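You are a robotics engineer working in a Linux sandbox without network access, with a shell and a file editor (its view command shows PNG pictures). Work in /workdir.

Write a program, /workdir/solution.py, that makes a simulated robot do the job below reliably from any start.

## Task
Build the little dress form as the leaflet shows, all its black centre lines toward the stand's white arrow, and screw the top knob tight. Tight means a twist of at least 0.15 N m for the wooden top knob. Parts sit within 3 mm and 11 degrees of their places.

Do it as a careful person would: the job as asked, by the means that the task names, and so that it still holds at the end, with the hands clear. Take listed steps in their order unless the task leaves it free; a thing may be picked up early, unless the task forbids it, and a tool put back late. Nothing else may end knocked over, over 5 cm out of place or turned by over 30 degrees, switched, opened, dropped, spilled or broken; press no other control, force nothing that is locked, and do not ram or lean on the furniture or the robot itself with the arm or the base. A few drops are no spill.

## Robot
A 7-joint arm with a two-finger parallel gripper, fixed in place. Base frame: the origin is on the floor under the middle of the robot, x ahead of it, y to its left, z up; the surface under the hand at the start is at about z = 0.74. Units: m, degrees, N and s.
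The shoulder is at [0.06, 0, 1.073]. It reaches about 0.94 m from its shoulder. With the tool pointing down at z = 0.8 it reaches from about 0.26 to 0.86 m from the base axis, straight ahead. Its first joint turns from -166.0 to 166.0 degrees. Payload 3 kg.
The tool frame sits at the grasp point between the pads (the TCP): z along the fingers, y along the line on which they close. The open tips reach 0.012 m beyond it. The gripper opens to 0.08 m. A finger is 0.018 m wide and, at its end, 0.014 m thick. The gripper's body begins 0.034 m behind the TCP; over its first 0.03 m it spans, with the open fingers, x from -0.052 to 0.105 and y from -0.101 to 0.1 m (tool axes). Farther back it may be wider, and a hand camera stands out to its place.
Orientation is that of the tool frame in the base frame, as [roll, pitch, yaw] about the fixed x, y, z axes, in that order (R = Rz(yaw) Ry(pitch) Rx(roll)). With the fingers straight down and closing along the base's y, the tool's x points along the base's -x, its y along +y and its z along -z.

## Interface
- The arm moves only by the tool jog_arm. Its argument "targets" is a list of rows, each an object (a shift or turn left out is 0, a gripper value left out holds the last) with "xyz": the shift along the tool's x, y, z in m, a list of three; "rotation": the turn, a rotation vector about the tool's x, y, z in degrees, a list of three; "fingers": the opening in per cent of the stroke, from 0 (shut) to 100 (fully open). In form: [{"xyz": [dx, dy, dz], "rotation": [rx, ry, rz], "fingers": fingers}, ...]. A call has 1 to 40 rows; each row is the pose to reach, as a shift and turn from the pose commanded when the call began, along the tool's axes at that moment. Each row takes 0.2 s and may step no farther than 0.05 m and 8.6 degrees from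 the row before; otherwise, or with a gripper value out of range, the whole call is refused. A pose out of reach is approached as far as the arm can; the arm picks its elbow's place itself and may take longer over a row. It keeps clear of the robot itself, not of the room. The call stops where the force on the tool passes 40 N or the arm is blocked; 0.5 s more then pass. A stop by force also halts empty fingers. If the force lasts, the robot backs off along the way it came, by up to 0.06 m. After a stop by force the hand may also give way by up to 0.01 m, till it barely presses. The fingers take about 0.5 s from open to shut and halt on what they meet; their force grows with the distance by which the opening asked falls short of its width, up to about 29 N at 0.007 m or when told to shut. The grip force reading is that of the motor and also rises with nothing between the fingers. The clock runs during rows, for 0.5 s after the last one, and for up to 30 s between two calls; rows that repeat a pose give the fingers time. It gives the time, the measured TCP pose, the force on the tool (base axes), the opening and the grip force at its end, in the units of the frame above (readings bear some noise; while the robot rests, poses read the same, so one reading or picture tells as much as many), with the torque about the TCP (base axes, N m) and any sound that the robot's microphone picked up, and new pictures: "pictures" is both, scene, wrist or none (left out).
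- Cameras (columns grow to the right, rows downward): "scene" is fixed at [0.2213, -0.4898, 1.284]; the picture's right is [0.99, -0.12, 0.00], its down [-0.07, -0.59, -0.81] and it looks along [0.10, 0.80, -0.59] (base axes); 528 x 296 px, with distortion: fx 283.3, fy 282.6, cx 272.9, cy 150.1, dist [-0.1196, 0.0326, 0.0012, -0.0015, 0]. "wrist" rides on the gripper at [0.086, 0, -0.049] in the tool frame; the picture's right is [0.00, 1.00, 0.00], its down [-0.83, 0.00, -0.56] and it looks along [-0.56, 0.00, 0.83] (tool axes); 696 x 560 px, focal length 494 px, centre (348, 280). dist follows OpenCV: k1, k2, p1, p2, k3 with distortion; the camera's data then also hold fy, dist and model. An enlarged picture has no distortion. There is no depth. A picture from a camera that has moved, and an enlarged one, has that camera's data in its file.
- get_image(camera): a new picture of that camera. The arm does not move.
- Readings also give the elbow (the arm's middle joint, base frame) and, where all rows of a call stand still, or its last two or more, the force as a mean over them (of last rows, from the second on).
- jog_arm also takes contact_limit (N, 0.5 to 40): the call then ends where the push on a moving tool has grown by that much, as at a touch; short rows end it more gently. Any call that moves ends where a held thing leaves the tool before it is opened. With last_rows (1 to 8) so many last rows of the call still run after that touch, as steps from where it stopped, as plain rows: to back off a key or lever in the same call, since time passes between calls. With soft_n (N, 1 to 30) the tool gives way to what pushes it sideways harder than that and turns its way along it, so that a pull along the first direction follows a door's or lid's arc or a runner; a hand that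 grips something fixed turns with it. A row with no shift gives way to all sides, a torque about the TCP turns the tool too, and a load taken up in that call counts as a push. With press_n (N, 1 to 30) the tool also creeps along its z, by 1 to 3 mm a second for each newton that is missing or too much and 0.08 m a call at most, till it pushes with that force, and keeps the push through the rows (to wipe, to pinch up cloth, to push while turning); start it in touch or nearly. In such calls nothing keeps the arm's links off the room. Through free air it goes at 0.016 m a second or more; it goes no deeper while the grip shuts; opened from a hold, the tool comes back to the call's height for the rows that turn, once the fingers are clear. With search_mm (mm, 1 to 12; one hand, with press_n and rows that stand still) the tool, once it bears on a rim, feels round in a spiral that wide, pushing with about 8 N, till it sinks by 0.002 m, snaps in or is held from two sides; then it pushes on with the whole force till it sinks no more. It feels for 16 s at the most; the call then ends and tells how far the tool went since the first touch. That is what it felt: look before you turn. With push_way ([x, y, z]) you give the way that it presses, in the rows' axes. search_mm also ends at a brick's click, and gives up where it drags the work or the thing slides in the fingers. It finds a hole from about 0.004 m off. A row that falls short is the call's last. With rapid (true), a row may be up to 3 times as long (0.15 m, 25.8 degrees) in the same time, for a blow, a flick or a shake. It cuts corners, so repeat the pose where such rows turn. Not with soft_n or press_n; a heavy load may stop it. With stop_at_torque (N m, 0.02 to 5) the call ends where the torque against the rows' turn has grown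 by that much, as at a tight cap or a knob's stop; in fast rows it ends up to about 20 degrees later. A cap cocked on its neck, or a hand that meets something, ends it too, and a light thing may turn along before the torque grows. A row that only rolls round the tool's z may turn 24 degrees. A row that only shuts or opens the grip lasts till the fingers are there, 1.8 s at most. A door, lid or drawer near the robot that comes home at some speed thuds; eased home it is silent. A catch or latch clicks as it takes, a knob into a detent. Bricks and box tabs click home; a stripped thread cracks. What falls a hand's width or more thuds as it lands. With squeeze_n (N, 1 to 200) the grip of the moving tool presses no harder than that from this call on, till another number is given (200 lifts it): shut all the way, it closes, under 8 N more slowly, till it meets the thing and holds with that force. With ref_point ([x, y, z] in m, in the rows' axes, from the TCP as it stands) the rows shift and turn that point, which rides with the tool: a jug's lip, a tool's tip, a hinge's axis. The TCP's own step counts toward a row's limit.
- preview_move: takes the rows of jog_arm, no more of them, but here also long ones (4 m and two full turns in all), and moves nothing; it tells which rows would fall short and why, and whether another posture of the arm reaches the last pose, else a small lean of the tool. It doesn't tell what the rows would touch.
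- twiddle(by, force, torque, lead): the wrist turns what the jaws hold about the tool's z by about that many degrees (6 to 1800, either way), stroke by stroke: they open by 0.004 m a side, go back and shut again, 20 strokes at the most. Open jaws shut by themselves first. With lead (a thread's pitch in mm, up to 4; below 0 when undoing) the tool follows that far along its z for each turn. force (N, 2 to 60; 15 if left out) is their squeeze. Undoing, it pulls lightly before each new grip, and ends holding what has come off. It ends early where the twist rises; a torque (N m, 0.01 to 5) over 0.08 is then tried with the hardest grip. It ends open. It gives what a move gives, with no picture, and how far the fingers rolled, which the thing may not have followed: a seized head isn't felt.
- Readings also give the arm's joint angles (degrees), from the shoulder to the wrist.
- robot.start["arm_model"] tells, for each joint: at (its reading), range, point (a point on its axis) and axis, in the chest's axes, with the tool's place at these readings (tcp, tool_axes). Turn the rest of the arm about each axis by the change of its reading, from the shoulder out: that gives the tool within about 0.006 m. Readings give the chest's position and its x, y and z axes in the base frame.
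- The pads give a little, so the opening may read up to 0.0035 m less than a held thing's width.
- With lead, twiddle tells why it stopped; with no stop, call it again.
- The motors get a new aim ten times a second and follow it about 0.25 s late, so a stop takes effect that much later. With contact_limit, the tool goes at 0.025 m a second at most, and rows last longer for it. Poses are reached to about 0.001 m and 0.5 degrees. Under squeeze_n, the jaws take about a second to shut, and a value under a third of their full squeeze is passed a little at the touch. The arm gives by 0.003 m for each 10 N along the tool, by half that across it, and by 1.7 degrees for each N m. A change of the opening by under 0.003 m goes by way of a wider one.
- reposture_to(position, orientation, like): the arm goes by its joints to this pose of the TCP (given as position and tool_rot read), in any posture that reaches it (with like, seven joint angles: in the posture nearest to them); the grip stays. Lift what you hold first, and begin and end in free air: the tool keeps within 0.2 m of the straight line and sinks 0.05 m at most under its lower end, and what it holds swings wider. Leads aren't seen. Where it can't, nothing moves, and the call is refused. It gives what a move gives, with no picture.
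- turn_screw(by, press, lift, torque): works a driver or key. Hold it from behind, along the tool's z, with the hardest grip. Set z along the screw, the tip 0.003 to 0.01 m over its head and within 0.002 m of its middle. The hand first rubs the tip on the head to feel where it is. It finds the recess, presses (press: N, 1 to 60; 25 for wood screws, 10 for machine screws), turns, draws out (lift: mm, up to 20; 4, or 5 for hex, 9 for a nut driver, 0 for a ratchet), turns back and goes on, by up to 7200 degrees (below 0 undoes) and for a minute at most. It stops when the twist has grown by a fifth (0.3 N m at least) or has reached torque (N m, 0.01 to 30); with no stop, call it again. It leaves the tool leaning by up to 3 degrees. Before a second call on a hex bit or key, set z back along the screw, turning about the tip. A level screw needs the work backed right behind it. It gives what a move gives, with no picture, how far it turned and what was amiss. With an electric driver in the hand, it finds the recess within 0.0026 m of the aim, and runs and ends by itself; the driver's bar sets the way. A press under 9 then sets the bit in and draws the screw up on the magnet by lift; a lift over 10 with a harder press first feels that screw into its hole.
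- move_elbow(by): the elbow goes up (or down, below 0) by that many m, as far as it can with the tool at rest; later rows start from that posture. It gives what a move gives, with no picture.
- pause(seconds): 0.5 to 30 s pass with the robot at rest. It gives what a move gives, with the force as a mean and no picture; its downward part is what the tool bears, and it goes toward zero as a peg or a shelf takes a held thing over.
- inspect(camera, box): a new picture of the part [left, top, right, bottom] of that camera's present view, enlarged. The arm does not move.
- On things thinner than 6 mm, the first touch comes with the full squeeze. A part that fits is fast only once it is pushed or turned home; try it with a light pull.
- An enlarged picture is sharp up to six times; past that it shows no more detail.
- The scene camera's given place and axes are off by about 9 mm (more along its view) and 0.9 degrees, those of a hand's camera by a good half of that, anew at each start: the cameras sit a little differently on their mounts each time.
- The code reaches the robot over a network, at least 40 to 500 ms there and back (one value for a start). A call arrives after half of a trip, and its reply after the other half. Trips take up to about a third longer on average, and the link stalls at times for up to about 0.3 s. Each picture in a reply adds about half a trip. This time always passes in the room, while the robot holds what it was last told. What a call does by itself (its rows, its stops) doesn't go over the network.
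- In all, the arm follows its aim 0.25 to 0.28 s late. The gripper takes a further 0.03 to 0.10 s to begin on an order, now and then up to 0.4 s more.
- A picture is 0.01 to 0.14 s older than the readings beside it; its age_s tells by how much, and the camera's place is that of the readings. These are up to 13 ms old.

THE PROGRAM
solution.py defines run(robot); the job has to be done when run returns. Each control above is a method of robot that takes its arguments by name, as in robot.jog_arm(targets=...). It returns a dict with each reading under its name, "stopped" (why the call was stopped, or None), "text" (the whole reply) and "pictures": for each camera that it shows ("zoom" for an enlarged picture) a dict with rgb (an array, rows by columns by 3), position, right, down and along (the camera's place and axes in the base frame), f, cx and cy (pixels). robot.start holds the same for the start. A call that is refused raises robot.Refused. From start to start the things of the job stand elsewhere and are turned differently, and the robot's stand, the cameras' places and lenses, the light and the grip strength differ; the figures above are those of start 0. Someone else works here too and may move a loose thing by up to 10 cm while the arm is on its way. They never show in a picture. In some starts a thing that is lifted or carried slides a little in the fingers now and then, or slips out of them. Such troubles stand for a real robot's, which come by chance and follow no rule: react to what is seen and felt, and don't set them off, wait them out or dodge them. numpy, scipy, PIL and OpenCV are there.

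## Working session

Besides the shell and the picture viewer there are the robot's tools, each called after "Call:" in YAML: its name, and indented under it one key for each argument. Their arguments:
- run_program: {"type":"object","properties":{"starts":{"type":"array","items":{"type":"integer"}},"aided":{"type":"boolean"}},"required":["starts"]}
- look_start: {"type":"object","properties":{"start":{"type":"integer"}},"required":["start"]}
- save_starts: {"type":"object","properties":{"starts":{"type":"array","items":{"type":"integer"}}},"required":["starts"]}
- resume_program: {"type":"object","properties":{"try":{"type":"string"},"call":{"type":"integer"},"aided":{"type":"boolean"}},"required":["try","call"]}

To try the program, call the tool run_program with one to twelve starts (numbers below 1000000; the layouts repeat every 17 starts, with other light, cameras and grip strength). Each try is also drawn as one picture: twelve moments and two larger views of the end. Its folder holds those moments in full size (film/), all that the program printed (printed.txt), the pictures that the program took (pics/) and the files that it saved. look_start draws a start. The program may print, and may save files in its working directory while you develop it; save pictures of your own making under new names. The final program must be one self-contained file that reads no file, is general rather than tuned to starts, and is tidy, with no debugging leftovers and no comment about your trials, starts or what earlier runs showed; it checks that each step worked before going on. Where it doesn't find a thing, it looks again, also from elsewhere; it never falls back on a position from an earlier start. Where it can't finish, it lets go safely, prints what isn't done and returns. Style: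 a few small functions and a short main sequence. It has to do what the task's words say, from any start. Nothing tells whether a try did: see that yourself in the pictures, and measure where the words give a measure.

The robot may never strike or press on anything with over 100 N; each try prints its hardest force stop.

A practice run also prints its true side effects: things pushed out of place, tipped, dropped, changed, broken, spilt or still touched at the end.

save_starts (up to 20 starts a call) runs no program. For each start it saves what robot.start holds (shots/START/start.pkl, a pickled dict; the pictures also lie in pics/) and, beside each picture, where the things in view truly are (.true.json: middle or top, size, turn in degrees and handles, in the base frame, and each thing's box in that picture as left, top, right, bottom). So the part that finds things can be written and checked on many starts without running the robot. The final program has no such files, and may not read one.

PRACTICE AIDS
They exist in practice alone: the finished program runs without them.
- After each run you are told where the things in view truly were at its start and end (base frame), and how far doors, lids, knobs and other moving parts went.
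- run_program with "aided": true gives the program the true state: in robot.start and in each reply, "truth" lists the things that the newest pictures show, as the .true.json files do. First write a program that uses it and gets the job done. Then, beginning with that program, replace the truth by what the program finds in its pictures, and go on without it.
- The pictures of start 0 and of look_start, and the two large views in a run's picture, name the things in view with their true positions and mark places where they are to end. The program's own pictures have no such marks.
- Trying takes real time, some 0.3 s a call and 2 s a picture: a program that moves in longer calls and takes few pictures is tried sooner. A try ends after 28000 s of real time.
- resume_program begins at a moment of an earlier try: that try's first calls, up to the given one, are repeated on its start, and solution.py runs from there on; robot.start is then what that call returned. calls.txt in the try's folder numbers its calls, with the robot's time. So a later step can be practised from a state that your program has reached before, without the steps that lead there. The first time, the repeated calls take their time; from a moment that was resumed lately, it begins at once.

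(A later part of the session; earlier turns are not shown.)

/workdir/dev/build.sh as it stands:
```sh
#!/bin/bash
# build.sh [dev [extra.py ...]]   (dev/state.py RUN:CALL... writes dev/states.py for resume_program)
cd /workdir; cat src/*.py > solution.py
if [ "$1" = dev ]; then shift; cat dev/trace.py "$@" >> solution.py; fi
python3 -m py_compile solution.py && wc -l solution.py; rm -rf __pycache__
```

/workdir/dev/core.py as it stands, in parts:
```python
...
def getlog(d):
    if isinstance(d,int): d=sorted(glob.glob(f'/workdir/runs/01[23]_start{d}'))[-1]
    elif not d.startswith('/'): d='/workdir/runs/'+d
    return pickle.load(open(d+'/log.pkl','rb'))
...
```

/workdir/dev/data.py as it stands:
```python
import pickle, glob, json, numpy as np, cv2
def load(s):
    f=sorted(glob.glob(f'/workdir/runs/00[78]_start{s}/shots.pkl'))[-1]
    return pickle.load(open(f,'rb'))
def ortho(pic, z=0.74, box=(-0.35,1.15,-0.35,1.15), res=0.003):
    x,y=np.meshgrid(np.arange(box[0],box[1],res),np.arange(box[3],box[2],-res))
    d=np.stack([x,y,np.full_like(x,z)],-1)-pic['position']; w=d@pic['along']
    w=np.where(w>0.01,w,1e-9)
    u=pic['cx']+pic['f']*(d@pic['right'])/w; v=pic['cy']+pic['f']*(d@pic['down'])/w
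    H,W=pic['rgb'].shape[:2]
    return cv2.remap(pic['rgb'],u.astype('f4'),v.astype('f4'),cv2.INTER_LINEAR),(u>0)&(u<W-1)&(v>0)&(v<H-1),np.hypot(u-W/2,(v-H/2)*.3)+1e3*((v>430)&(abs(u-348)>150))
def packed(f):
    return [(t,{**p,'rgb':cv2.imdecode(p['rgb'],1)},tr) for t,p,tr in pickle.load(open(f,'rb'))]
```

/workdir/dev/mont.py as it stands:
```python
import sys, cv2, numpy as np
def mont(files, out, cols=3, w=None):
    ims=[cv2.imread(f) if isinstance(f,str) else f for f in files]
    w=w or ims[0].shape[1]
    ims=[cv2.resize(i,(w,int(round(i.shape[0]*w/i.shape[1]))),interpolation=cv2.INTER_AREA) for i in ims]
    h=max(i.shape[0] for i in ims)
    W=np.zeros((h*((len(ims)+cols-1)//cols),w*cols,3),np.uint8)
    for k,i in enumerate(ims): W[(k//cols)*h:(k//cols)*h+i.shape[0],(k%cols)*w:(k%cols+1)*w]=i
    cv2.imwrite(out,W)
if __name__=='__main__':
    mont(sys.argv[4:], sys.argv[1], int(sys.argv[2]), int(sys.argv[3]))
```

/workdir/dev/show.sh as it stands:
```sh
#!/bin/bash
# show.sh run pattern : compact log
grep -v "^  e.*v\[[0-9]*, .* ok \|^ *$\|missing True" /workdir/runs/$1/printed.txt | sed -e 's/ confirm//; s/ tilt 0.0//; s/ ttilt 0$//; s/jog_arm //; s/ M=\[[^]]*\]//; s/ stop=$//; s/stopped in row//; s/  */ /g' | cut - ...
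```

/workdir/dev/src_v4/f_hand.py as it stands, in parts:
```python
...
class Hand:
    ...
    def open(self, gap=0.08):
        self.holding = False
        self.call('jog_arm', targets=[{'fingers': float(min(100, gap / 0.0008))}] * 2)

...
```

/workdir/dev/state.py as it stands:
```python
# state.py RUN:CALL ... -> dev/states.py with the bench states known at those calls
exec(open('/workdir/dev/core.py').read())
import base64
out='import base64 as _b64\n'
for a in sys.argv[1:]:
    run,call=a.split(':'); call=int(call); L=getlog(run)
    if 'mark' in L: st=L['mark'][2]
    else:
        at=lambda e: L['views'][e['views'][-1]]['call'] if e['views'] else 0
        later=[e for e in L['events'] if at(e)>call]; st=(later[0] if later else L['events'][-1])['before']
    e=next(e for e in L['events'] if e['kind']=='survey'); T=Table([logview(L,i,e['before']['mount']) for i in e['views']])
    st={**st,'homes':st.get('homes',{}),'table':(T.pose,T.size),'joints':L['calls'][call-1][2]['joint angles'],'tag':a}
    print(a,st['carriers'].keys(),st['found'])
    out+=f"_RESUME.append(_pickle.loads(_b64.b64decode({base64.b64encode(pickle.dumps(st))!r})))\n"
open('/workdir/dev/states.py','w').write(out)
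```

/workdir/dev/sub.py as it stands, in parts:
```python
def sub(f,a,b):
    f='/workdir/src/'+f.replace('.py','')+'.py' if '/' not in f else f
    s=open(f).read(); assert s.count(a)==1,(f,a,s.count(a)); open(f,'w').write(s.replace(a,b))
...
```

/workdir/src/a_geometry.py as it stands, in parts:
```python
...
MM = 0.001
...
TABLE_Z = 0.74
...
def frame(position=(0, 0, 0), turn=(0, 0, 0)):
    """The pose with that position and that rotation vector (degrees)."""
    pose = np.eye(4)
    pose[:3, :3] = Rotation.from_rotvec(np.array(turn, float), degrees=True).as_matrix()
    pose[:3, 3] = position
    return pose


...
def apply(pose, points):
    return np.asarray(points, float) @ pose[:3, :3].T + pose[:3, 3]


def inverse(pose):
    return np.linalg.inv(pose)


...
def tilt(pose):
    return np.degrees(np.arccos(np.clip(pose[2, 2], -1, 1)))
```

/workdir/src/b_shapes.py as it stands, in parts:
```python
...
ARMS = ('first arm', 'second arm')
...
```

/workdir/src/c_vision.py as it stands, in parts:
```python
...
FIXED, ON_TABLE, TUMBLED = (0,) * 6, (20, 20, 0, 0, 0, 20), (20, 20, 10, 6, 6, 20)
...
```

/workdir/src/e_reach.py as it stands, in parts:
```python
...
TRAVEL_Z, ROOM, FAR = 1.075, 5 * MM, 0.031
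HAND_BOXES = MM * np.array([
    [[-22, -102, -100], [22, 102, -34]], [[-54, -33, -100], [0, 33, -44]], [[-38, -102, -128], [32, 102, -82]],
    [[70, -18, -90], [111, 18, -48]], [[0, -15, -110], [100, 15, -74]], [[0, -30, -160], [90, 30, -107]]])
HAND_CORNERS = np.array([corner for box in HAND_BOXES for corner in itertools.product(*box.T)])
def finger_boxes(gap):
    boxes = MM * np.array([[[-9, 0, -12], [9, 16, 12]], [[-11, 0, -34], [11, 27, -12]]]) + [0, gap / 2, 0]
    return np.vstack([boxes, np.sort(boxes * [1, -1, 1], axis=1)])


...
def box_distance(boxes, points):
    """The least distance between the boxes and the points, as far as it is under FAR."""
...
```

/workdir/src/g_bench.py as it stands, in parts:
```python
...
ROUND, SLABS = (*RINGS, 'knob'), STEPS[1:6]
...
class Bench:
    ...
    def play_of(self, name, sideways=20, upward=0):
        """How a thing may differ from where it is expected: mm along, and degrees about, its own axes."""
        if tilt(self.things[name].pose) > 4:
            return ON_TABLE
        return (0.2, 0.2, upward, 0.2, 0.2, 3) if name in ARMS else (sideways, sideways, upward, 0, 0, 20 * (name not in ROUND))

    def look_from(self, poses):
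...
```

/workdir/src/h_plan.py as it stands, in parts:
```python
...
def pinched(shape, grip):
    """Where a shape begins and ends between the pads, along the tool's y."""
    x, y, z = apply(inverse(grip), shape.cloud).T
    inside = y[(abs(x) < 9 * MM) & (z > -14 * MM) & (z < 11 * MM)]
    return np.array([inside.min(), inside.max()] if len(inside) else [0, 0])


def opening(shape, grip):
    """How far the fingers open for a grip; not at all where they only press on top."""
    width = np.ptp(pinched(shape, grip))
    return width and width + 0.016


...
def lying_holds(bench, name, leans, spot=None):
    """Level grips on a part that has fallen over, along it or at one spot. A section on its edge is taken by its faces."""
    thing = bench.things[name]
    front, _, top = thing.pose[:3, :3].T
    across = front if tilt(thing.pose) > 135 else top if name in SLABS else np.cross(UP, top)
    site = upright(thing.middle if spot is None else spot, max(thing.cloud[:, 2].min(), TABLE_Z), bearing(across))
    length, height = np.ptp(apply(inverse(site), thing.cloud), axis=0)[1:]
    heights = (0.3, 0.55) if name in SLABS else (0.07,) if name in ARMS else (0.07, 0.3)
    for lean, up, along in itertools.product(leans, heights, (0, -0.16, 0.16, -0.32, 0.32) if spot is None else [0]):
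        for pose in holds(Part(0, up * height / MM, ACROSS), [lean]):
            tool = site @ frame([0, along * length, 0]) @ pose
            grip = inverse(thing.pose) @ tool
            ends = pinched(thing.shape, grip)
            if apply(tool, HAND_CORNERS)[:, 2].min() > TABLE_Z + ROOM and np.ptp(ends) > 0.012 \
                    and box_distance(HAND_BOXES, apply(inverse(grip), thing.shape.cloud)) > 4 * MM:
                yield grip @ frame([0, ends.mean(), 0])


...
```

```bash
cd /workdir && (dev/build.sh; cp solution.py dev/plain_now.py; nohup python3 dev/n4.py > dev/n4.out 2>&1 &) ; for s in 133 136; do echo "=== $s"; dev/show.sh 044_start$s | sed -n '/MARK/,$p' | grep -v "mount\|missing" | head -90; done
```

```text
1709 solution.py
=== 133
MARK 84
 #85 t=208 {} p=[437.5, 371.3, 1133.4] F=[0.5, 0.5, -0.3] gap=0.0804 j7=-110.6 thud
 e13 #114 neck v[18, 19, 20] NO 0.14 (302.4,352.1,740.0) yaw 100.2 step [ 0.9 -3.7 0. ] [ 0. 0. -22.3] | err [-7.6 18.1] dz 0.0 dyaw 2.2
 e20 #114 brass ring v[18, 19, 20] NO 0.15 (580.1,298.1,810.6) yaw -24.4 step [ 0. -0. 20.6] [0. 0. 0.] | err [-66.9 130.1] dz 62.6 dyaw -46.4
STRAY neck True (309.6,334.0,740.0) yaw 97.7 mid [310. 334. 751.]
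 truth [0.31, 0.334, 0.75] 0
STRAY knob False (279.8,471.3,752.0) yaw 2.1 tilt 90.0 mid [297. 471. 752.]
 truth [-0.162, 0.426, 0.014] 90
 e26 #123 first arm v[21, 22, 23] NO 0.10 (833.6,173.7,900.0) yaw 105.9 tilt 2.3 step [-0.1 0. 0. ] [0. 0.1 4.2] | err [ 468.5 -273.9] dz 139.0 dyaw -126.1 ttilt 88
 e28 #123 first arm v[21, 22, 23] NO 0.06 (840.5,140.6,900.0) yaw -78.1 tilt 2.2 step [0. 0. 0.] [ 0. -0. 0.3] | err [ 482.4 -334.2] dz 139.0 dyaw 49.9 ttilt 88
STRAY first arm True (421.8,434.8,746.0) yaw -127.3 tilt 88.1 mid [366. 447. 750.]
 truth [0.118, 0.608, 0.75] 88
 truth [0.361, 0.461, 0.748] 88
 e30 #134 second arm v[24, 25, 26] NO 0.10 (833.6,173.7,900.0) yaw 106.1 tilt 2.4 step [-0.1 0. 0. ] [0. 0.2 4.5] | err [ 468.5 -274. ] dz 139.0 dyaw -125.9 ttilt 88
 e32 #134 second arm v[24, 25, 26] NO 0.06 (840.5,140.6,900.0) yaw -78.0 tilt 2.2 step [ 0. 0. -0.] [-0. 0. 0.4] | err [ 482.4 -334.2] dz 139.0 dyaw 50.0 ttilt 88
STRAY second arm True (64.8,647.9,751.7) yaw 39.0 tilt 88.7 mid [116. 623. 751.]
 truth [0.118, 0.608, 0.75] 88
 truth [0.361, 0.461, 0.748] 88
STRAY knob False (279.8,471.3,752.0) yaw 2.1 tilt 90.0 mid [297. 471. 752.]
 truth [-0.162, 0.426, 0.014] 90
STRAY knob False (279.8,471.3,752.0) yaw 2.1 tilt 90.0 mid [297. 471. 752.]
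 truth [-0.162, 0.426, 0.014] 90
 e37 survey 155s table (769.9,-270.8,740.0) yaw 45.1 [0.587 1.81 ]
SHIFT first arm (422.0,434.7,746.0) yaw -127.2 tilt 88.1 -> (362.8,444.9,746.0) yaw -127.2 tilt 88.1 lift 0.028 lean 88
 e38 #187 first arm v[41] ok 0.62 (422.7,434.6,746.0) yaw -127.3 tilt 88.1 step [-0.3 -0.1 0.7] [-0. 0.1 -0. ] | err [-0.1 -0.3] dz -15.0 dyaw 0.7 ttilt 88
 #193 t=570 {'contact_limit': 4} p=[385.8, 432.3, 761.1] F=[-0.5, -0.8, 1.6] gap=0.039 j7=-99.2 stop= 2: contact
first arm: the fingers met something on their way to the first arm
STRAY knob False (279.8,471.3,752.0) yaw 2.1 tilt 90.0 mid [297. 471. 752.]
 truth [-0.162, 0.426, 0.014] 90
STRAY knob False (279.8,471.3,752.0) yaw 2.1 tilt 90.0 mid [297. 471. 752.]
 truth [-0.162, 0.426, 0.014] 90
STRAY knob False (279.8,471.3,752.0) yaw 2.1 tilt 90.0 mid [297. 471. 752.]
 truth [-0.162, 0.426, 0.014] 90
 e56 survey 43s table (770.0,-270.7,740.0) yaw 45.1 [0.587 1.61 ]
SHIFT first arm (421.7,434.8,746.0) yaw -126.8 tilt 88.1 -> (362.6,444.9,746.0) yaw -126.8 tilt 88.1 lift 0.012 lean 88
 e57 #255 first arm v[59] ok 0.61 (421.8,434.7,746.0) yaw -126.9 tilt 88.1 step [-0. 0. 0.2] [-0. 0.1 -0. ] | err [-0.1 0.3] dz -15.0 dyaw 0.1 ttilt 88
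 #258 t=757 {'contact_limit': 4} p=[384.4, 431.3, 761.1] F=[-0.8, -1.1, 1.1] gap=0.0388 j7=-89.3 stop= 2: contact
first arm: the fingers met something on their way to the first arm
STRAY knob False (279.8,471.3,752.0) yaw 2.1 tilt 90.0 mid [297. 471. 752.]
 truth [-0.162, 0.426, 0.014] 90
STRAY knob False (279.8,471.3,752.0) yaw 2.1 tilt 90.0 mid [297. 471. 752.]
 truth [-0.162, 0.426, 0.014] 90
STRAY knob False (279.8,471.3,752.0) yaw 2.1 tilt 90.0 mid [297. 471. 752.]
 truth [-0.162, 0.426, 0.014] 90
 e75 survey 44s table (768.8,-271.8,740.0) yaw 45.1 [0.588 1.61 ]
SHIFT first arm (421.3,434.2,746.0) yaw -127.2 tilt 88.1 -> (362.2,444.3,746.0) yaw -127.2 tilt 88.1 lift 0.012 lean 88
 e76 #317 first arm v[77] ok 0.59 (421.6,434.0,746.0) yaw -127.3 tilt 88.1 step [-0.1 0. 0.4] [-0. 0.1 -0. ] | err [-0.1 0.1] dz -15.0 dyaw 0.7 ttilt 88
 #323 t=940 {'contact_limit': 4} p=[382.0, 431.9, 760.8] F=[-0.6, -0.4, 0.1] gap=0.0387 j7=-98.1 stop= 2: contact
first arm: the fingers met something on their way to the first arm
STRAY knob False (279.8,471.3,752.0) yaw 2.1 tilt 90.0 mid [297. 471. 752.]
 truth [-0.162, 0.426, 0.014] 90
STRAY knob False (279.8,471.3,752.0) yaw 2.1 tilt 90.0 mid [297. 471. 752.]
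 truth [-0.162, 0.426, 0.014] 90
STRAY knob False (279.8,471.3,752.0) yaw 2.1 tilt 90.0 mid [297. 471. 752.]
 truth [-0.162, 0.426, 0.014] 90
 e94 survey 39s table (769.6,-271.2,740.0) yaw 45.1 [0.59 1.61]
=== 136
MARK 72
 e20 #99 brass ring v[18, 19, 20] NO 0.12 (352.1,226.1,803.5) yaw -69.3 step [-0.1 0.1 13.5] [0. 0. 0.] | err [-225.9 39.1] dz 55.5 dyaw -108.3
STRAY knob True (293.0,598.6,770.1) yaw 29.5 tilt 162.0 mid [288. 596. 753.]
 truth [0.289, 0.596, 0.756] 162
 e26 #110 first arm v[21, 22, 23] NO 0.12 (700.1,237.8,900.0) yaw 131.5 tilt 2.1 step [ 0.1 -0. 0. ] [ 0. -0.1 -0.4] | err [ 103.7 -123.6] dz 134.0 dyaw -55.5 ttilt 88
 e28 #110 first arm v[21, 22, 23] NO 0.07 (722.9,212.4,900.0) yaw -49.0 tilt 2.2 step [ 0. -0. 0.] [-0. -0. -0.9] | err [ 39.1 139.7] dz 134.0 dyaw 83.0 ttilt 88
STRAY first arm True (595.3,437.6,755.7) yaw -173.0 tilt 87.1 mid [578. 383. 751.]
 truth [0.587, 0.372, 0.753] 88
 truth [0.693, 0.062, 0.753] 88
 e30 #122 second arm v[24, 25, 26] NO 0.14 (700.2,237.7,900.0) yaw 129.6 tilt 2.4 step [-0.1 -0. -0. ] [ 0. 0.2 -2.2] | err [ 104.4 -123.5] dz 134.0 dyaw -57.4 ttilt 88
 e32 #122 second arm v[24, 25, 26] NO 0.08 (723.0,212.5,900.0) yaw -48.4 tilt 2.2 step [0. 0. 0.] [-0. -0. -0.4] | err [ 39.3 139.9] dz 134.0 dyaw 83.6 ttilt 88
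STRAY second arm True (751.8,30.1,758.6) yaw -131.7 tilt 88.4 mid [698. 48. 751.]
 truth [0.587, 0.372, 0.753] 88
 truth [0.693, 0.062, 0.753] 88
 e33 survey 115s table (632.0,-261.1,740.0) yaw 43.2 [0.618 1.402]
SHIFT first arm (595.3,437.7,755.7) yaw -173.0 tilt 87.1 -> (230.6,575.7,755.7) yaw -173.0 tilt 87.1 lift 0.055 lean 79
 e34 #138 first arm v[30] ok 0.57 (595.6,439.4,755.7) yaw -173.3 tilt 87.1 step [-0.5 -0.1 1.7] [ 0. -0.4 -0. ] | err [-0.1 1.1] dz -10.3 dyaw -0.3 ttilt 88
 #146 t=424 {'contact_limit': 4} p=[575.2, 385.4, 756.5] F=[0.3, 1.1, -0.5] gap=0.0368 j7=-52.5 
 #153 t=430 {} p=[576.2, 385.5, 754.4] F=[-0.3, -0.4, -0.4] gap=0.0211 j7=-52.9 
 #155 t=437 {'contact_limit': 4} p=[211.6, 520.9, 757.1] F=[0.0, 0.3, -0.6] gap=0.0211 j7=-15.6 
 #156 t=439 {'contact_limit': 4} p=[211.4, 521.8, 754.2] F=[0.6, -0.2, 0.0] gap=0.0211 j7=-15.5 stop= 9: contact
 e49 survey 8s table (665.6,-231.5,740.0) yaw 45.1 [0.585 1.57 ]
SHIFTED (231.3,573.9,755.7) yaw -173.0 tilt 87.1
FIT first arm lean 47 heading -86 need 0.005 slide 0 RIGHT -40 -> 47 (700.4,237.6,920.0) yaw 132.2
 e50 #193 first arm v[40] ok 0.64 (231.1,573.3,755.7) yaw -172.9 tilt 87.1 step [ 0.2 0. -0.6] [-0. 0.1 0. ] | err [ 0. -1.2] dz -10.3 dyaw 0.1 ttilt 88
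 #197 t=528 {'contact_limit': 4} p=[214.8, 573.7, 759.1] F=[0.6, 0.4, -0.2] gap=0.0581 j7=-16.1 
 #204 t=534 {} p=[213.9, 574.4, 756.5] F=[-0.7, 0.1, 0.0] gap=0.0417 j7=-15.7 
 #218 t=556 {'contact_limit': 2} p=[687.2, 248.3, 924.1] F=[0.1, 0.0, 0.1] gap=0.0407 j7=-120.3 stop= 4: contact
 #221 t=560 {'contact_limit': 2} p=[686.7, 248.7, 923.5] F=[0.4, 0.5, -0.6] gap=0.0402 j7=-118.9 stop= 5: contact
 #226 t=565 {'contact_limit': 2} p=[687.4, 248.4, 921.9] F=[-0.5, 1.3, 0.3] gap=0.0401 j7=-122.0 stop= 7: contact
 #230 t=570 {'contact_limit': 2} p=[687.7, 249.8, 921.6] F=[-1.4, 1.7, 1.0] gap=0.04 j7=-121.6 stop= 7: contact
 #235 t=575 {'contact_limit': 2} p=[689.3, 248.9, 922.0] F=[-0.8, 0.4, 0.2] gap=0.0397 j7=-119.4 stop= 8: contact
 #238 t=579 {'contact_limit': 2} p=[686.8, 247.1, 921.9] F=[-1.7, 0.6, 0.1] gap=0.0394 j7=-120.7 stop= 8: contact
 #242 t=584 {'contact_limit': 2} p=[686.0, 250.9, 922.3] F=[-1.7, 0.6, 0.4] gap=0.0388 j7=-119.1 stop= 7: contact
 #246 t=588 {'contact_limit': 2} p=[689.0, 247.8, 923.7] F=[-0.4, 2.4, -1.1] gap=0.0387 j7=-119.9 stop= 6: contact
 #247 t=590 {} p=[690.2, 246.0, 928.0] F=[0.8, -0.1, -0.2] gap=0.0001 j7=-117.9 thud stop= 1: the held thing left the tool
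first arm: it slipped out of the fingers
 e63 #276 brass ring v[47, 48, 49] NO 0.11 (352.3,225.8,804.5) yaw -69.6 step [-0. 0. 14.5] [ 0. 0. -0.] | err [-225.7 38.8] dz 56.5 dyaw -108.6
 e69 #276 first arm v[47, 48, 49] NO 0.15 (700.6,223.9,900.0) yaw 133.9 tilt 2.1 step [ 0.1 -0.1 -0. ] [-0.1 -0.2 -7.7] | err [ -88. -120.5] dz 134.0 dyaw -65.1 ttilt 88
 e71 #276 first arm v[47, 48, 49] NO 0.07 (727.4,202.8,900.0) yaw -38.2 tilt 2.2 step [0. 0. 0.] [-0. -0. 0.1] | err [ 45.4 132.1] dz 134.0 dyaw 93.8 ttilt 88
STRAY first arm True (814.6,297.8,747.4) yaw -162.0 tilt 87.8 mid [776. 340. 751.]
 truth [0.779, 0.355, 0.753] 88
 truth [0.693, 0.062, 0.753] 88
 e72 survey 38s table (665.8,-231.4,740.0) yaw 45.1 [0.585 1.392]
SHIFT arm rest (713.9,213.2,740.0) yaw 141.7 -> (713.9,213.2,740.0) yaw 161.7 tilt 0.0 lift 0.012 lean 0
 e73 #289 arm rest v[52] ok 0.41 (713.5,213.4,740.0) yaw 142.1 step [0.4 0.1 0. ] [0. 0. 0.4] | err [-0.5 0.4] dz 0.0 dyaw -179.9
 #292 t=720 {'contact_limit': 4} p=[713.9, 213.6, 895.7] F=[0.7, 0.4, -0.4] gap=0.0395 j7=-122.5 
 #294 t=722 {} p=[713.6, 213.4, 894.8] F=[-0.6, -0.3, -0.3] gap=0.0241 j7=-122.5 
 #296 t=724 {'contact_limit': 4} p=[712.7, 212.8, 897.3] F=[0.4, -0.2, -4.5] gap=0.0241 j7=-141.8 
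 #297 t=727 {'contact_limit': 4} p=[712.8, 212.6, 894.9] F=[0.4, -0.7, -1.6] gap=0.0241 j7=-141.8 stop= 10: contact
 e88 survey 7s table (665.6,-231.5,740.0) yaw 45.1 [0.585 1.576]
SHIFTED (712.7,212.4,740.0) yaw 161.9
SHIFT first arm (814.8,296.3,747.4) yaw -162.0 tilt 87.8 -> (687.8,365.7,747.4) yaw 63.0 tilt 87.8 lift 0.012 lean 88
 e89 #332 first arm v[62] ok 0.52 (814.9,297.3,747.4) yaw -162.0 tilt 87.8 step [-0.4 -0.1 -0.9] [-0. 0. -0.] | err [-0.1 -1.1] dz -18.6 dyaw -1.0 ttilt 88
 #336 t=819 {'contact_limit': 4} p=[782.8, 317.8, 761.1] F=[-0.8, 0.1, 0.7] gap=0.039 j7=-84.3 stop= 2: contact
first arm: the fingers met something on their way to the first arm
 e90 #366 knob v[69, 70, 71] NO 0.46 (289.8,591.1,770.1) yaw -78.9 tilt 162.0 step [-1.4 3.3 0.5] [14. -0. 43.1] | err [ 1.8 -4.9] dz 35.1 dyaw -154.9 ttilt 162
STRAY knob True (292.8,598.0,770.1) yaw 25.9 tilt 162.0 mid [288. 596. 753.]
 truth [0.288, 0.596, 0.756] 162
 e104 survey 20s table (665.7,-231.5,740.0) yaw 45.1 [0.585 1.395]
first arm: there is no room to take hold of it
knob: there is no room to take hold of it
```

```bash
cd /workdir && cat dev/core.py | head -70; cat > dev/q1.py <<'E'
exec(open('/workdir/dev/core.py').read())
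for run,cs in (('044_start133',(191,192,193,258,323)),('044_start136',(146,336))):
    L=getlog(run)
    for c in cs:
        ctl,a,r=L['calls'][c-1]
        print(run,c,ctl,{k:v for k,v in a.items() if k!='targets'},len(a.get('targets',[])),a['targets'][-1],r['position'],r['tool_rot'],r['stopped'],r['joint angles'])
E
python3 dev/q1.py
```

```text
import os; os.environ['OMP_NUM_THREADS']=os.environ['OPENBLAS_NUM_THREADS']='1'
import sys, glob, time; sys.path.insert(0,'/workdir/dev')
_m=sys.modules['__main__']
for _f in sorted(glob.glob('/workdir/src/*.py')): exec(compile(open(_f).read(),_f,'exec'),_m.__dict__)
cv2.setNumThreads(1)
from data import load, pickle, packed
from mont import mont
from multiprocessing import Pool
def mkview(pic, mount=np.eye(4), blind=True):
    g=np.eye(4); g[:3,:3]=Rotation.from_matrix(np.column_stack([pic['right'],pic['down'],pic['along']])).as_matrix(); g[:3,3]=pic['position']
    v=View(tones(pic['rgb']),np.ones(pic['rgb'].shape[:2],np.uint8),g@mount,pic['f'],np.array([pic['cx'],pic['cy']])-.5); v.rgb=pic['rgb']; v.given=g
    if blind and pic['f']<500: v.seen[420:,:190]=0; v.seen[420:,500:]=0
    return v
def rect(v,T,half,res):
    x,y=np.meshgrid(np.arange(-half[0],half[0],res)+res/2,-(np.arange(-half[1],half[1],res)+res/2))
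    return cv2.remap(v.rgb,v.pixels(apply(T,np.stack([x,y,0*x],-1))).astype('f4'),None,cv2.INTER_CUBIC)
def grid(im,n):
    im=np.clip(im*(230/np.percentile(im,98)),0,255).astype('u1')[:,:,::-1].copy(); H,W=im.shape[:2]
    for k in range(W//2%n,W,n): im[::4,k]=(255,255,255) if k!=W//2 else (0,0,255)
    for k in range(H//2%n,H,n): im[k,::4]=(255,255,255) if k!=H//2 else (0,0,255)
    return im
def overlay(v,things,size=None,crop=True,up=2,around=()):
    im=np.clip(v.rgb*(230/np.percentile(v.rgb,98)),0,255).astype('u1')[:,:,::-1]; im=cv2.resize(im,None,fx=up,fy=up,interpolation=cv2.INTER_CUBIC); P=[]
    im[cv2.resize(v.seen,None,fx=up,fy=up)==0]//=2
    for t in things:
        w=View(None,np.ones((560*up,696*up),'u1'),v.camera,v.focal*up,(v.centre+.5)*up-.5)
        d,h=draw([t]+[o for o in [*things,*around] if o is not t],w,1); s,n=outline(cv2.GaussianBlur(d,(0,0),.7),np.isfinite(h))
        if len(s): im[s[::2,1],s[::2,0]]=(255,0,255); P.append(s)
    if crop and P:
        P=np.vstack(P); c=(P.min(0)+P.max(0))//2; r=int(np.ptp(P,axis=0).max()*.55)+10
        im=cv2.getRectSubPix(im,(2*r,2*r),(float(c[0]),float(c[1])))
    return cv2.resize(im,(size,size),interpolation=cv2.INTER_AREA if im.shape[0]>size else cv2.INTER_CUBIC) if size else im
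NAMES={'hip section':'hip','waist section':'waist','rib section':'rib','chest section':'chest','shoulder section':'shoulder','neck section':'neck','wooden top knob':'knob','form stand':'stand','brass seat ring':'brass ring','steel neck ring':'steel ring','ring rest':'ring rest','arm rest':'arm rest'}
def true_pose(t):
    return upright(t['centre'],t['foot_top_z'][0],t['yaw']-(0 if 'rest' in t['name'] else 90))
def chart(T):
    im=np.dstack([T.covered*200,T.bare*120+T.inside*50,T.covered*200]).astype('u1')
    for p,r in blobs_in(T.covered): cv2.circle(im,(int((p[0]+.6)/CELL),int((p[1]+.7)/CELL)),int(r/CELL),(0,255,255))
    return im[::-1][:400,40:].copy()
def getlog(d):
    if isinstance(d,int): d=sorted(glob.glob(f'/workdir/runs/01[23]_start{d}'))[-1]
    elif not d.startswith('/'): d='/workdir/runs/'+d
    return pickle.load(open(d+'/log.pkl','rb'))
def logview(L,i,mount=None):
    r=L['views'][i]; v=mkview({**r['pic'],'rgb':cv2.imdecode(r['pic']['rgb'],1)},r['mount'] if mount is None else mount,False)
    if r.get('tooled'): v.camera=r['pose']@(r['mount'] if mount is None else mount)
    v.seen=np.unpackbits(r['seen']).reshape(560,696); v.number=i; v.tool=r['pose']; return v
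def logtruth(L,idx):
    T={}
    for i in idx:
        for t in L['views'][i]['truth'] or []:
            if t['name']=='padded arm': T.setdefault('arms',{})[t['yaw']]=t
            else: T[NAMES.get(t['name'],t['name'])]=t
    return T
class NoHand:
    def __init__(s,m): s.mount=m; s.gap=.08; s.calibrated=True
def logbench(st):
    b=Bench(NoHand(st['mount'])); b.carriers=dict(st['carriers']); b.found=set(st['found'])
    for n,p in st['poses'].items(): b.things[n].pose=p
    return b
def surveyed(s):
    L=getlog(s); e=L['events'][0]; b=logbench(e['before']); V=[logview(L,i,b.hand.mount) for i in e['views']]
    return b,V,logtruth(L,e['views'])
def evpic(L,k,size=420,raw=False):
    e=L['events'][k]; b=logbench(e['before']); t=b.whole(e['name']); t.pose=e['pose']; out=[]
    for i in e['views'][-3:]:
        v=logview(L,i); out.append(overlay(v,[t],size,around=b.others(*b.group(e['name']))))
        if raw: out.append(cv2.resize(overlay(v,[],None,False,1),(size,size)))
    return out
def P(r): return frame(r['position'],Rotation.from_euler('xyz',r['tool_rot'],degrees=True).as_rotvec(degrees=True))
044_start133 191 jog_arm {} 1 {'xyz': [-0.0007719580335425191, -0.0008187659416076798, 0.0008266979999181912], 'rotation': [-1.987086985771941e-17, -7.533819054109417e-18, -2.8417323518116444e-15]} [0.3837, 0.4317, 0.7983] [-180.0, 0.1, -36.7] None [63.0, 26.9, -8.9, 128.4, 9.7, 25.3, -97.1]
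044_start133 192 jog_arm {} 1 {'xyz': [0.00038481390530793746, -0.0004353279002468069, -0.0003753227777414381], 'rotation': [-1.987086985771941e-17, -7.533819054109417e-18, -2.8417323518116444e-15]} [0.3845, 0.4322, 0.7986] [-180.0, 0.1, -36.7] None [62.9, 27.0, -8.9, 128.2, 9.7, 25.4, -97.2]
044_start133 193 jog_arm {'contact_limit': 4} 2 {'xyz': [7.491882995971921e-05, 1.1102230246251565e-16, 0.042925284041502976], 'rotation': [-1.987086985771941e-17, -7.533819054109417e-18, -2.8417323518116444e-15]} [0.3858, 0.4323, 0.7611] [-179.9, 0.1, -36.7] stopped in row 2: the force on the tool changed by as much as was asked; the commanded pose now lies on the row's line, as far along as the tool got [62.8, 32.6, -8.3, 126.5, 12.5, 21.6, -99.2]
044_start133 258 jog_arm {'contact_limit': 4} 2 {'xyz': [-0.00015193182255284626, -0.00015193089693210649, 0.04352481907950079], 'rotation': [-8.961164124930708e-17, 1.5067407008173818e-17, 1.965721514478724e-15]} [0.3844, 0.4313, 0.7611] [179.9, -0.2, -36.4] stopped in row 2: the force on the tool changed by as much as was asked; the commanded pose now lies on the row's line, as far along as the tool got [52.2, 32.0, 0.7, 127.0, -1.7, 21.1, -89.3]
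044_start133 323 jog_arm {'contact_limit': 4} 2 {'xyz': [1.1796119636642288e-16, 7.683869116237307e-05, 0.044025282366107366], 'rotation': [-2.1940548604940823e-17, 3.644551707740326e-18, 2.1524667825431876e-15]} [0.382, 0.4319, 0.7608] [-179.8, 0.0, -36.5] stopped in row 2: the force on the tool changed by as much as was asked; the commanded pose now lies on the row's line, as far along as the tool got [62.0, 32.3, -7.4, 127.1, 11.1, 21.0, -98.1]
044_start136 146 jog_arm {'contact_limit': 4} 2 {'xyz': [-0.006030800380309981, 0.00029582819727869136, 0.04237357948689313], 'rotation': [-1.9318021756166978e-14, 1.7066538558590405e-14, 5.754257834197209e-15]} [0.5752, 0.3854, 0.7565] [-179.6, -8.1, -83.1] None [41.2, 45.4, -3.5, 99.8, -7.3, 39.0, -52.5]
044_start136 336 jog_arm {'contact_limit': 4} 2 {'xyz': [0.00014900392314040611, -7.450162115119063e-05, 0.042686241245176726], 'rotation': [-2.0676434350551376e-14, 1.4853282167670877e-14, -1.9003669558937177e-14]} [0.7828, 0.3178, 0.7611] [-180.0, 0.2, -71.3] stopped in row 2: the force on the tool changed by as much as was asked; the commanded pose now lies on the row's line, as far along as the tool got [22.6, 73.4, 2.3, 45.9, -2.3, 60.7, -84.3]
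```

```bash
cd /workdir && cat dev/sub.py && cat > dev/e1.py <<'E'
exec(open('/workdir/dev/sub.py').read())
sub('h_plan','''            ends = pinched(thing.shape, grip)
            if apply(tool, HAND_CORNERS)[:, 2].min() > TABLE_Z + ROOM and np.ptp(ends) > 0.012 \\
                    and box_distance(HAND_BOXES, apply(inverse(grip), thing.shape.cloud)) > 4 * MM:
                yield grip @ frame([0, ends.mean(), 0])
''','''            grip = grip @ frame([0, pinched(thing.shape, grip).mean(), 0])
            gap = opening(thing.shape, grip)
            room = box_distance(np.vstack([HAND_BOXES, finger_boxes(gap)]), apply(inverse(grip), thing.shape.cloud))
            if apply(tool, HAND_CORNERS)[:, 2].min() > TABLE_Z + ROOM and gap > 0.028 and room > 4 * MM:
                yield grip
''')
sub('g_bench','''        if tilt(self.things[name].pose) > 4:
            return ON_TABLE
        return (0.2, 0.2, upward, 0.2, 0.2, 3) if name in ARMS else (sideways, sideways, upward, 0, 0, 20 * (name not in ROUND))
''','''        leaning = tilt(self.things[name].pose)
        if name in ARMS and leaning < 4:
            return (0.2, 0.2, upward, 0.2, 0.2, 3)
        return (sideways, sideways, upward, 0, 0, 20 * (name not in ROUND or 30 < leaning < 135))
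''')
E
python3 dev/e1.py; cat dev/n4.out; cat dev/r8.py
```

```text
def sub(f,a,b):
    f='/workdir/src/'+f.replace('.py','')+'.py' if '/' not in f else f
    s=open(f).read(); assert s.count(a)==1,(f,a,s.count(a)); open(f,'w').write(s.replace(a,b))
def cut(f,a,b,new):
    f='/workdir/src/'+f.replace('.py','')+'.py' if '/' not in f else f
    s=open(f).read(); i=s.index(a); j=s.index(b,i) if b else len(s); open(f,'w').write(s[:i]+new+s[j:])
34 L0 47s [stand 60mm turn 0 lean 0 lift 0.012 @36s] bra:-35s92/12 hip:-22s69/12 [waist 0mm turn 45 lean 0 lift 0.012 @42s] wai:-22s37/12 rib:-22/12 che:-22/12 sho:-22/5 nec:0/12 ste:-8/12 kno:0/12 fir:8h180/8 sec:8h165/5
exec(open('/workdir/dev/core.py').read())
D=pickle.load(open('dev/dropped.pkl','rb'))
CASES=[(122,'waist'),(122,'rib'),(125,'knob'),(130,'knob'),(119,'knob'),(119,'hip'),(119,'shoulder')]+[(s,'second arm') for s in (119,122,123,125,130)]
def carry_out(b,sh):
    if not sh: raise Setback('no')
    p=b.things[sh.name].pose; b.homes.setdefault(sh.name,p)
    b.o.append(f'[{sh.name} {distance(p,sh.place)*1e3:.0f}mm turn {turn_of(sh.place@inverse(p))[2]:.0f} lean {lean_of(p@sh.hold):.0f} lift {sh.lift} @{time.time()-b.t0:.0f}s]'); b.put(sh.name,sh.place)
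def one(c):
    s,name=c; st,tb,fx=D[s]; b=logbench(st); L=getlog(f'041_start{s}'); i0=L['mark'][0]
    far=[logview(L,i,b.hand.mount) for i in range(i0,i0+6)]
    b.table=Table(far,b.others()); b.fixtures=np.vstack([b.table.walls(),b.table.clutter()]); b.hand.walls=b.table.walls()
    for n in STEPS[:STEPS.index(name)]:
        b.things[n].pose=b.seats(n)[0]; b.carriers[n]='stand'; b.found.discard(n)
    for n in STEPS[STEPS.index(name)+1:]:
        if tilt(b.things[n].pose)>4: b.loosen(n)
    b.t0=time.time(); b.o=o=[f'{c} r={polar(b.things[name].pose)[0]:.2f}']
    try:
        place_stand(b); f=choose_fitting(b,name,0)
        at,to=f.way_out[0],f.way_in[0]; part=to@inverse(f.grip); low=apply(part,SHAPES[name].cloud)[:,2].min()-TABLE_Z
        o.append(f'pick lean {lean_of(at):.0f} z {(at[2,3]-TABLE_Z)*1e3:.0f} rel.head {wrap(heading_of(at)-polar(at)[1]):.0f} w {np.ptp(pinched(SHAPES[name],f.grip))*1e3:.0f} -> lean {lean_of(to):.0f} roll {np.degrees(np.arcsin(to[2,1])):.0f} rel.head {wrap(heading_of(to)-polar(to)[1]):.0f} r {polar(to)[0]:.2f} tilt {tilt(part):.0f} fall {low*1e3:.0f}')
    except Setback as e: o.append(f'NO PLAN {e}')
    print(*o,f'{time.time()-b.t0:.0f}s',flush=True)
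if __name__=='__main__':
    with Pool(2) as p: p.map(one,[CASES[int(i)] for i in sys.argv[1:]] or CASES,1)
```

```bash
cd /workdir && dev/build.sh dev
```

```text
1802 solution.py
```

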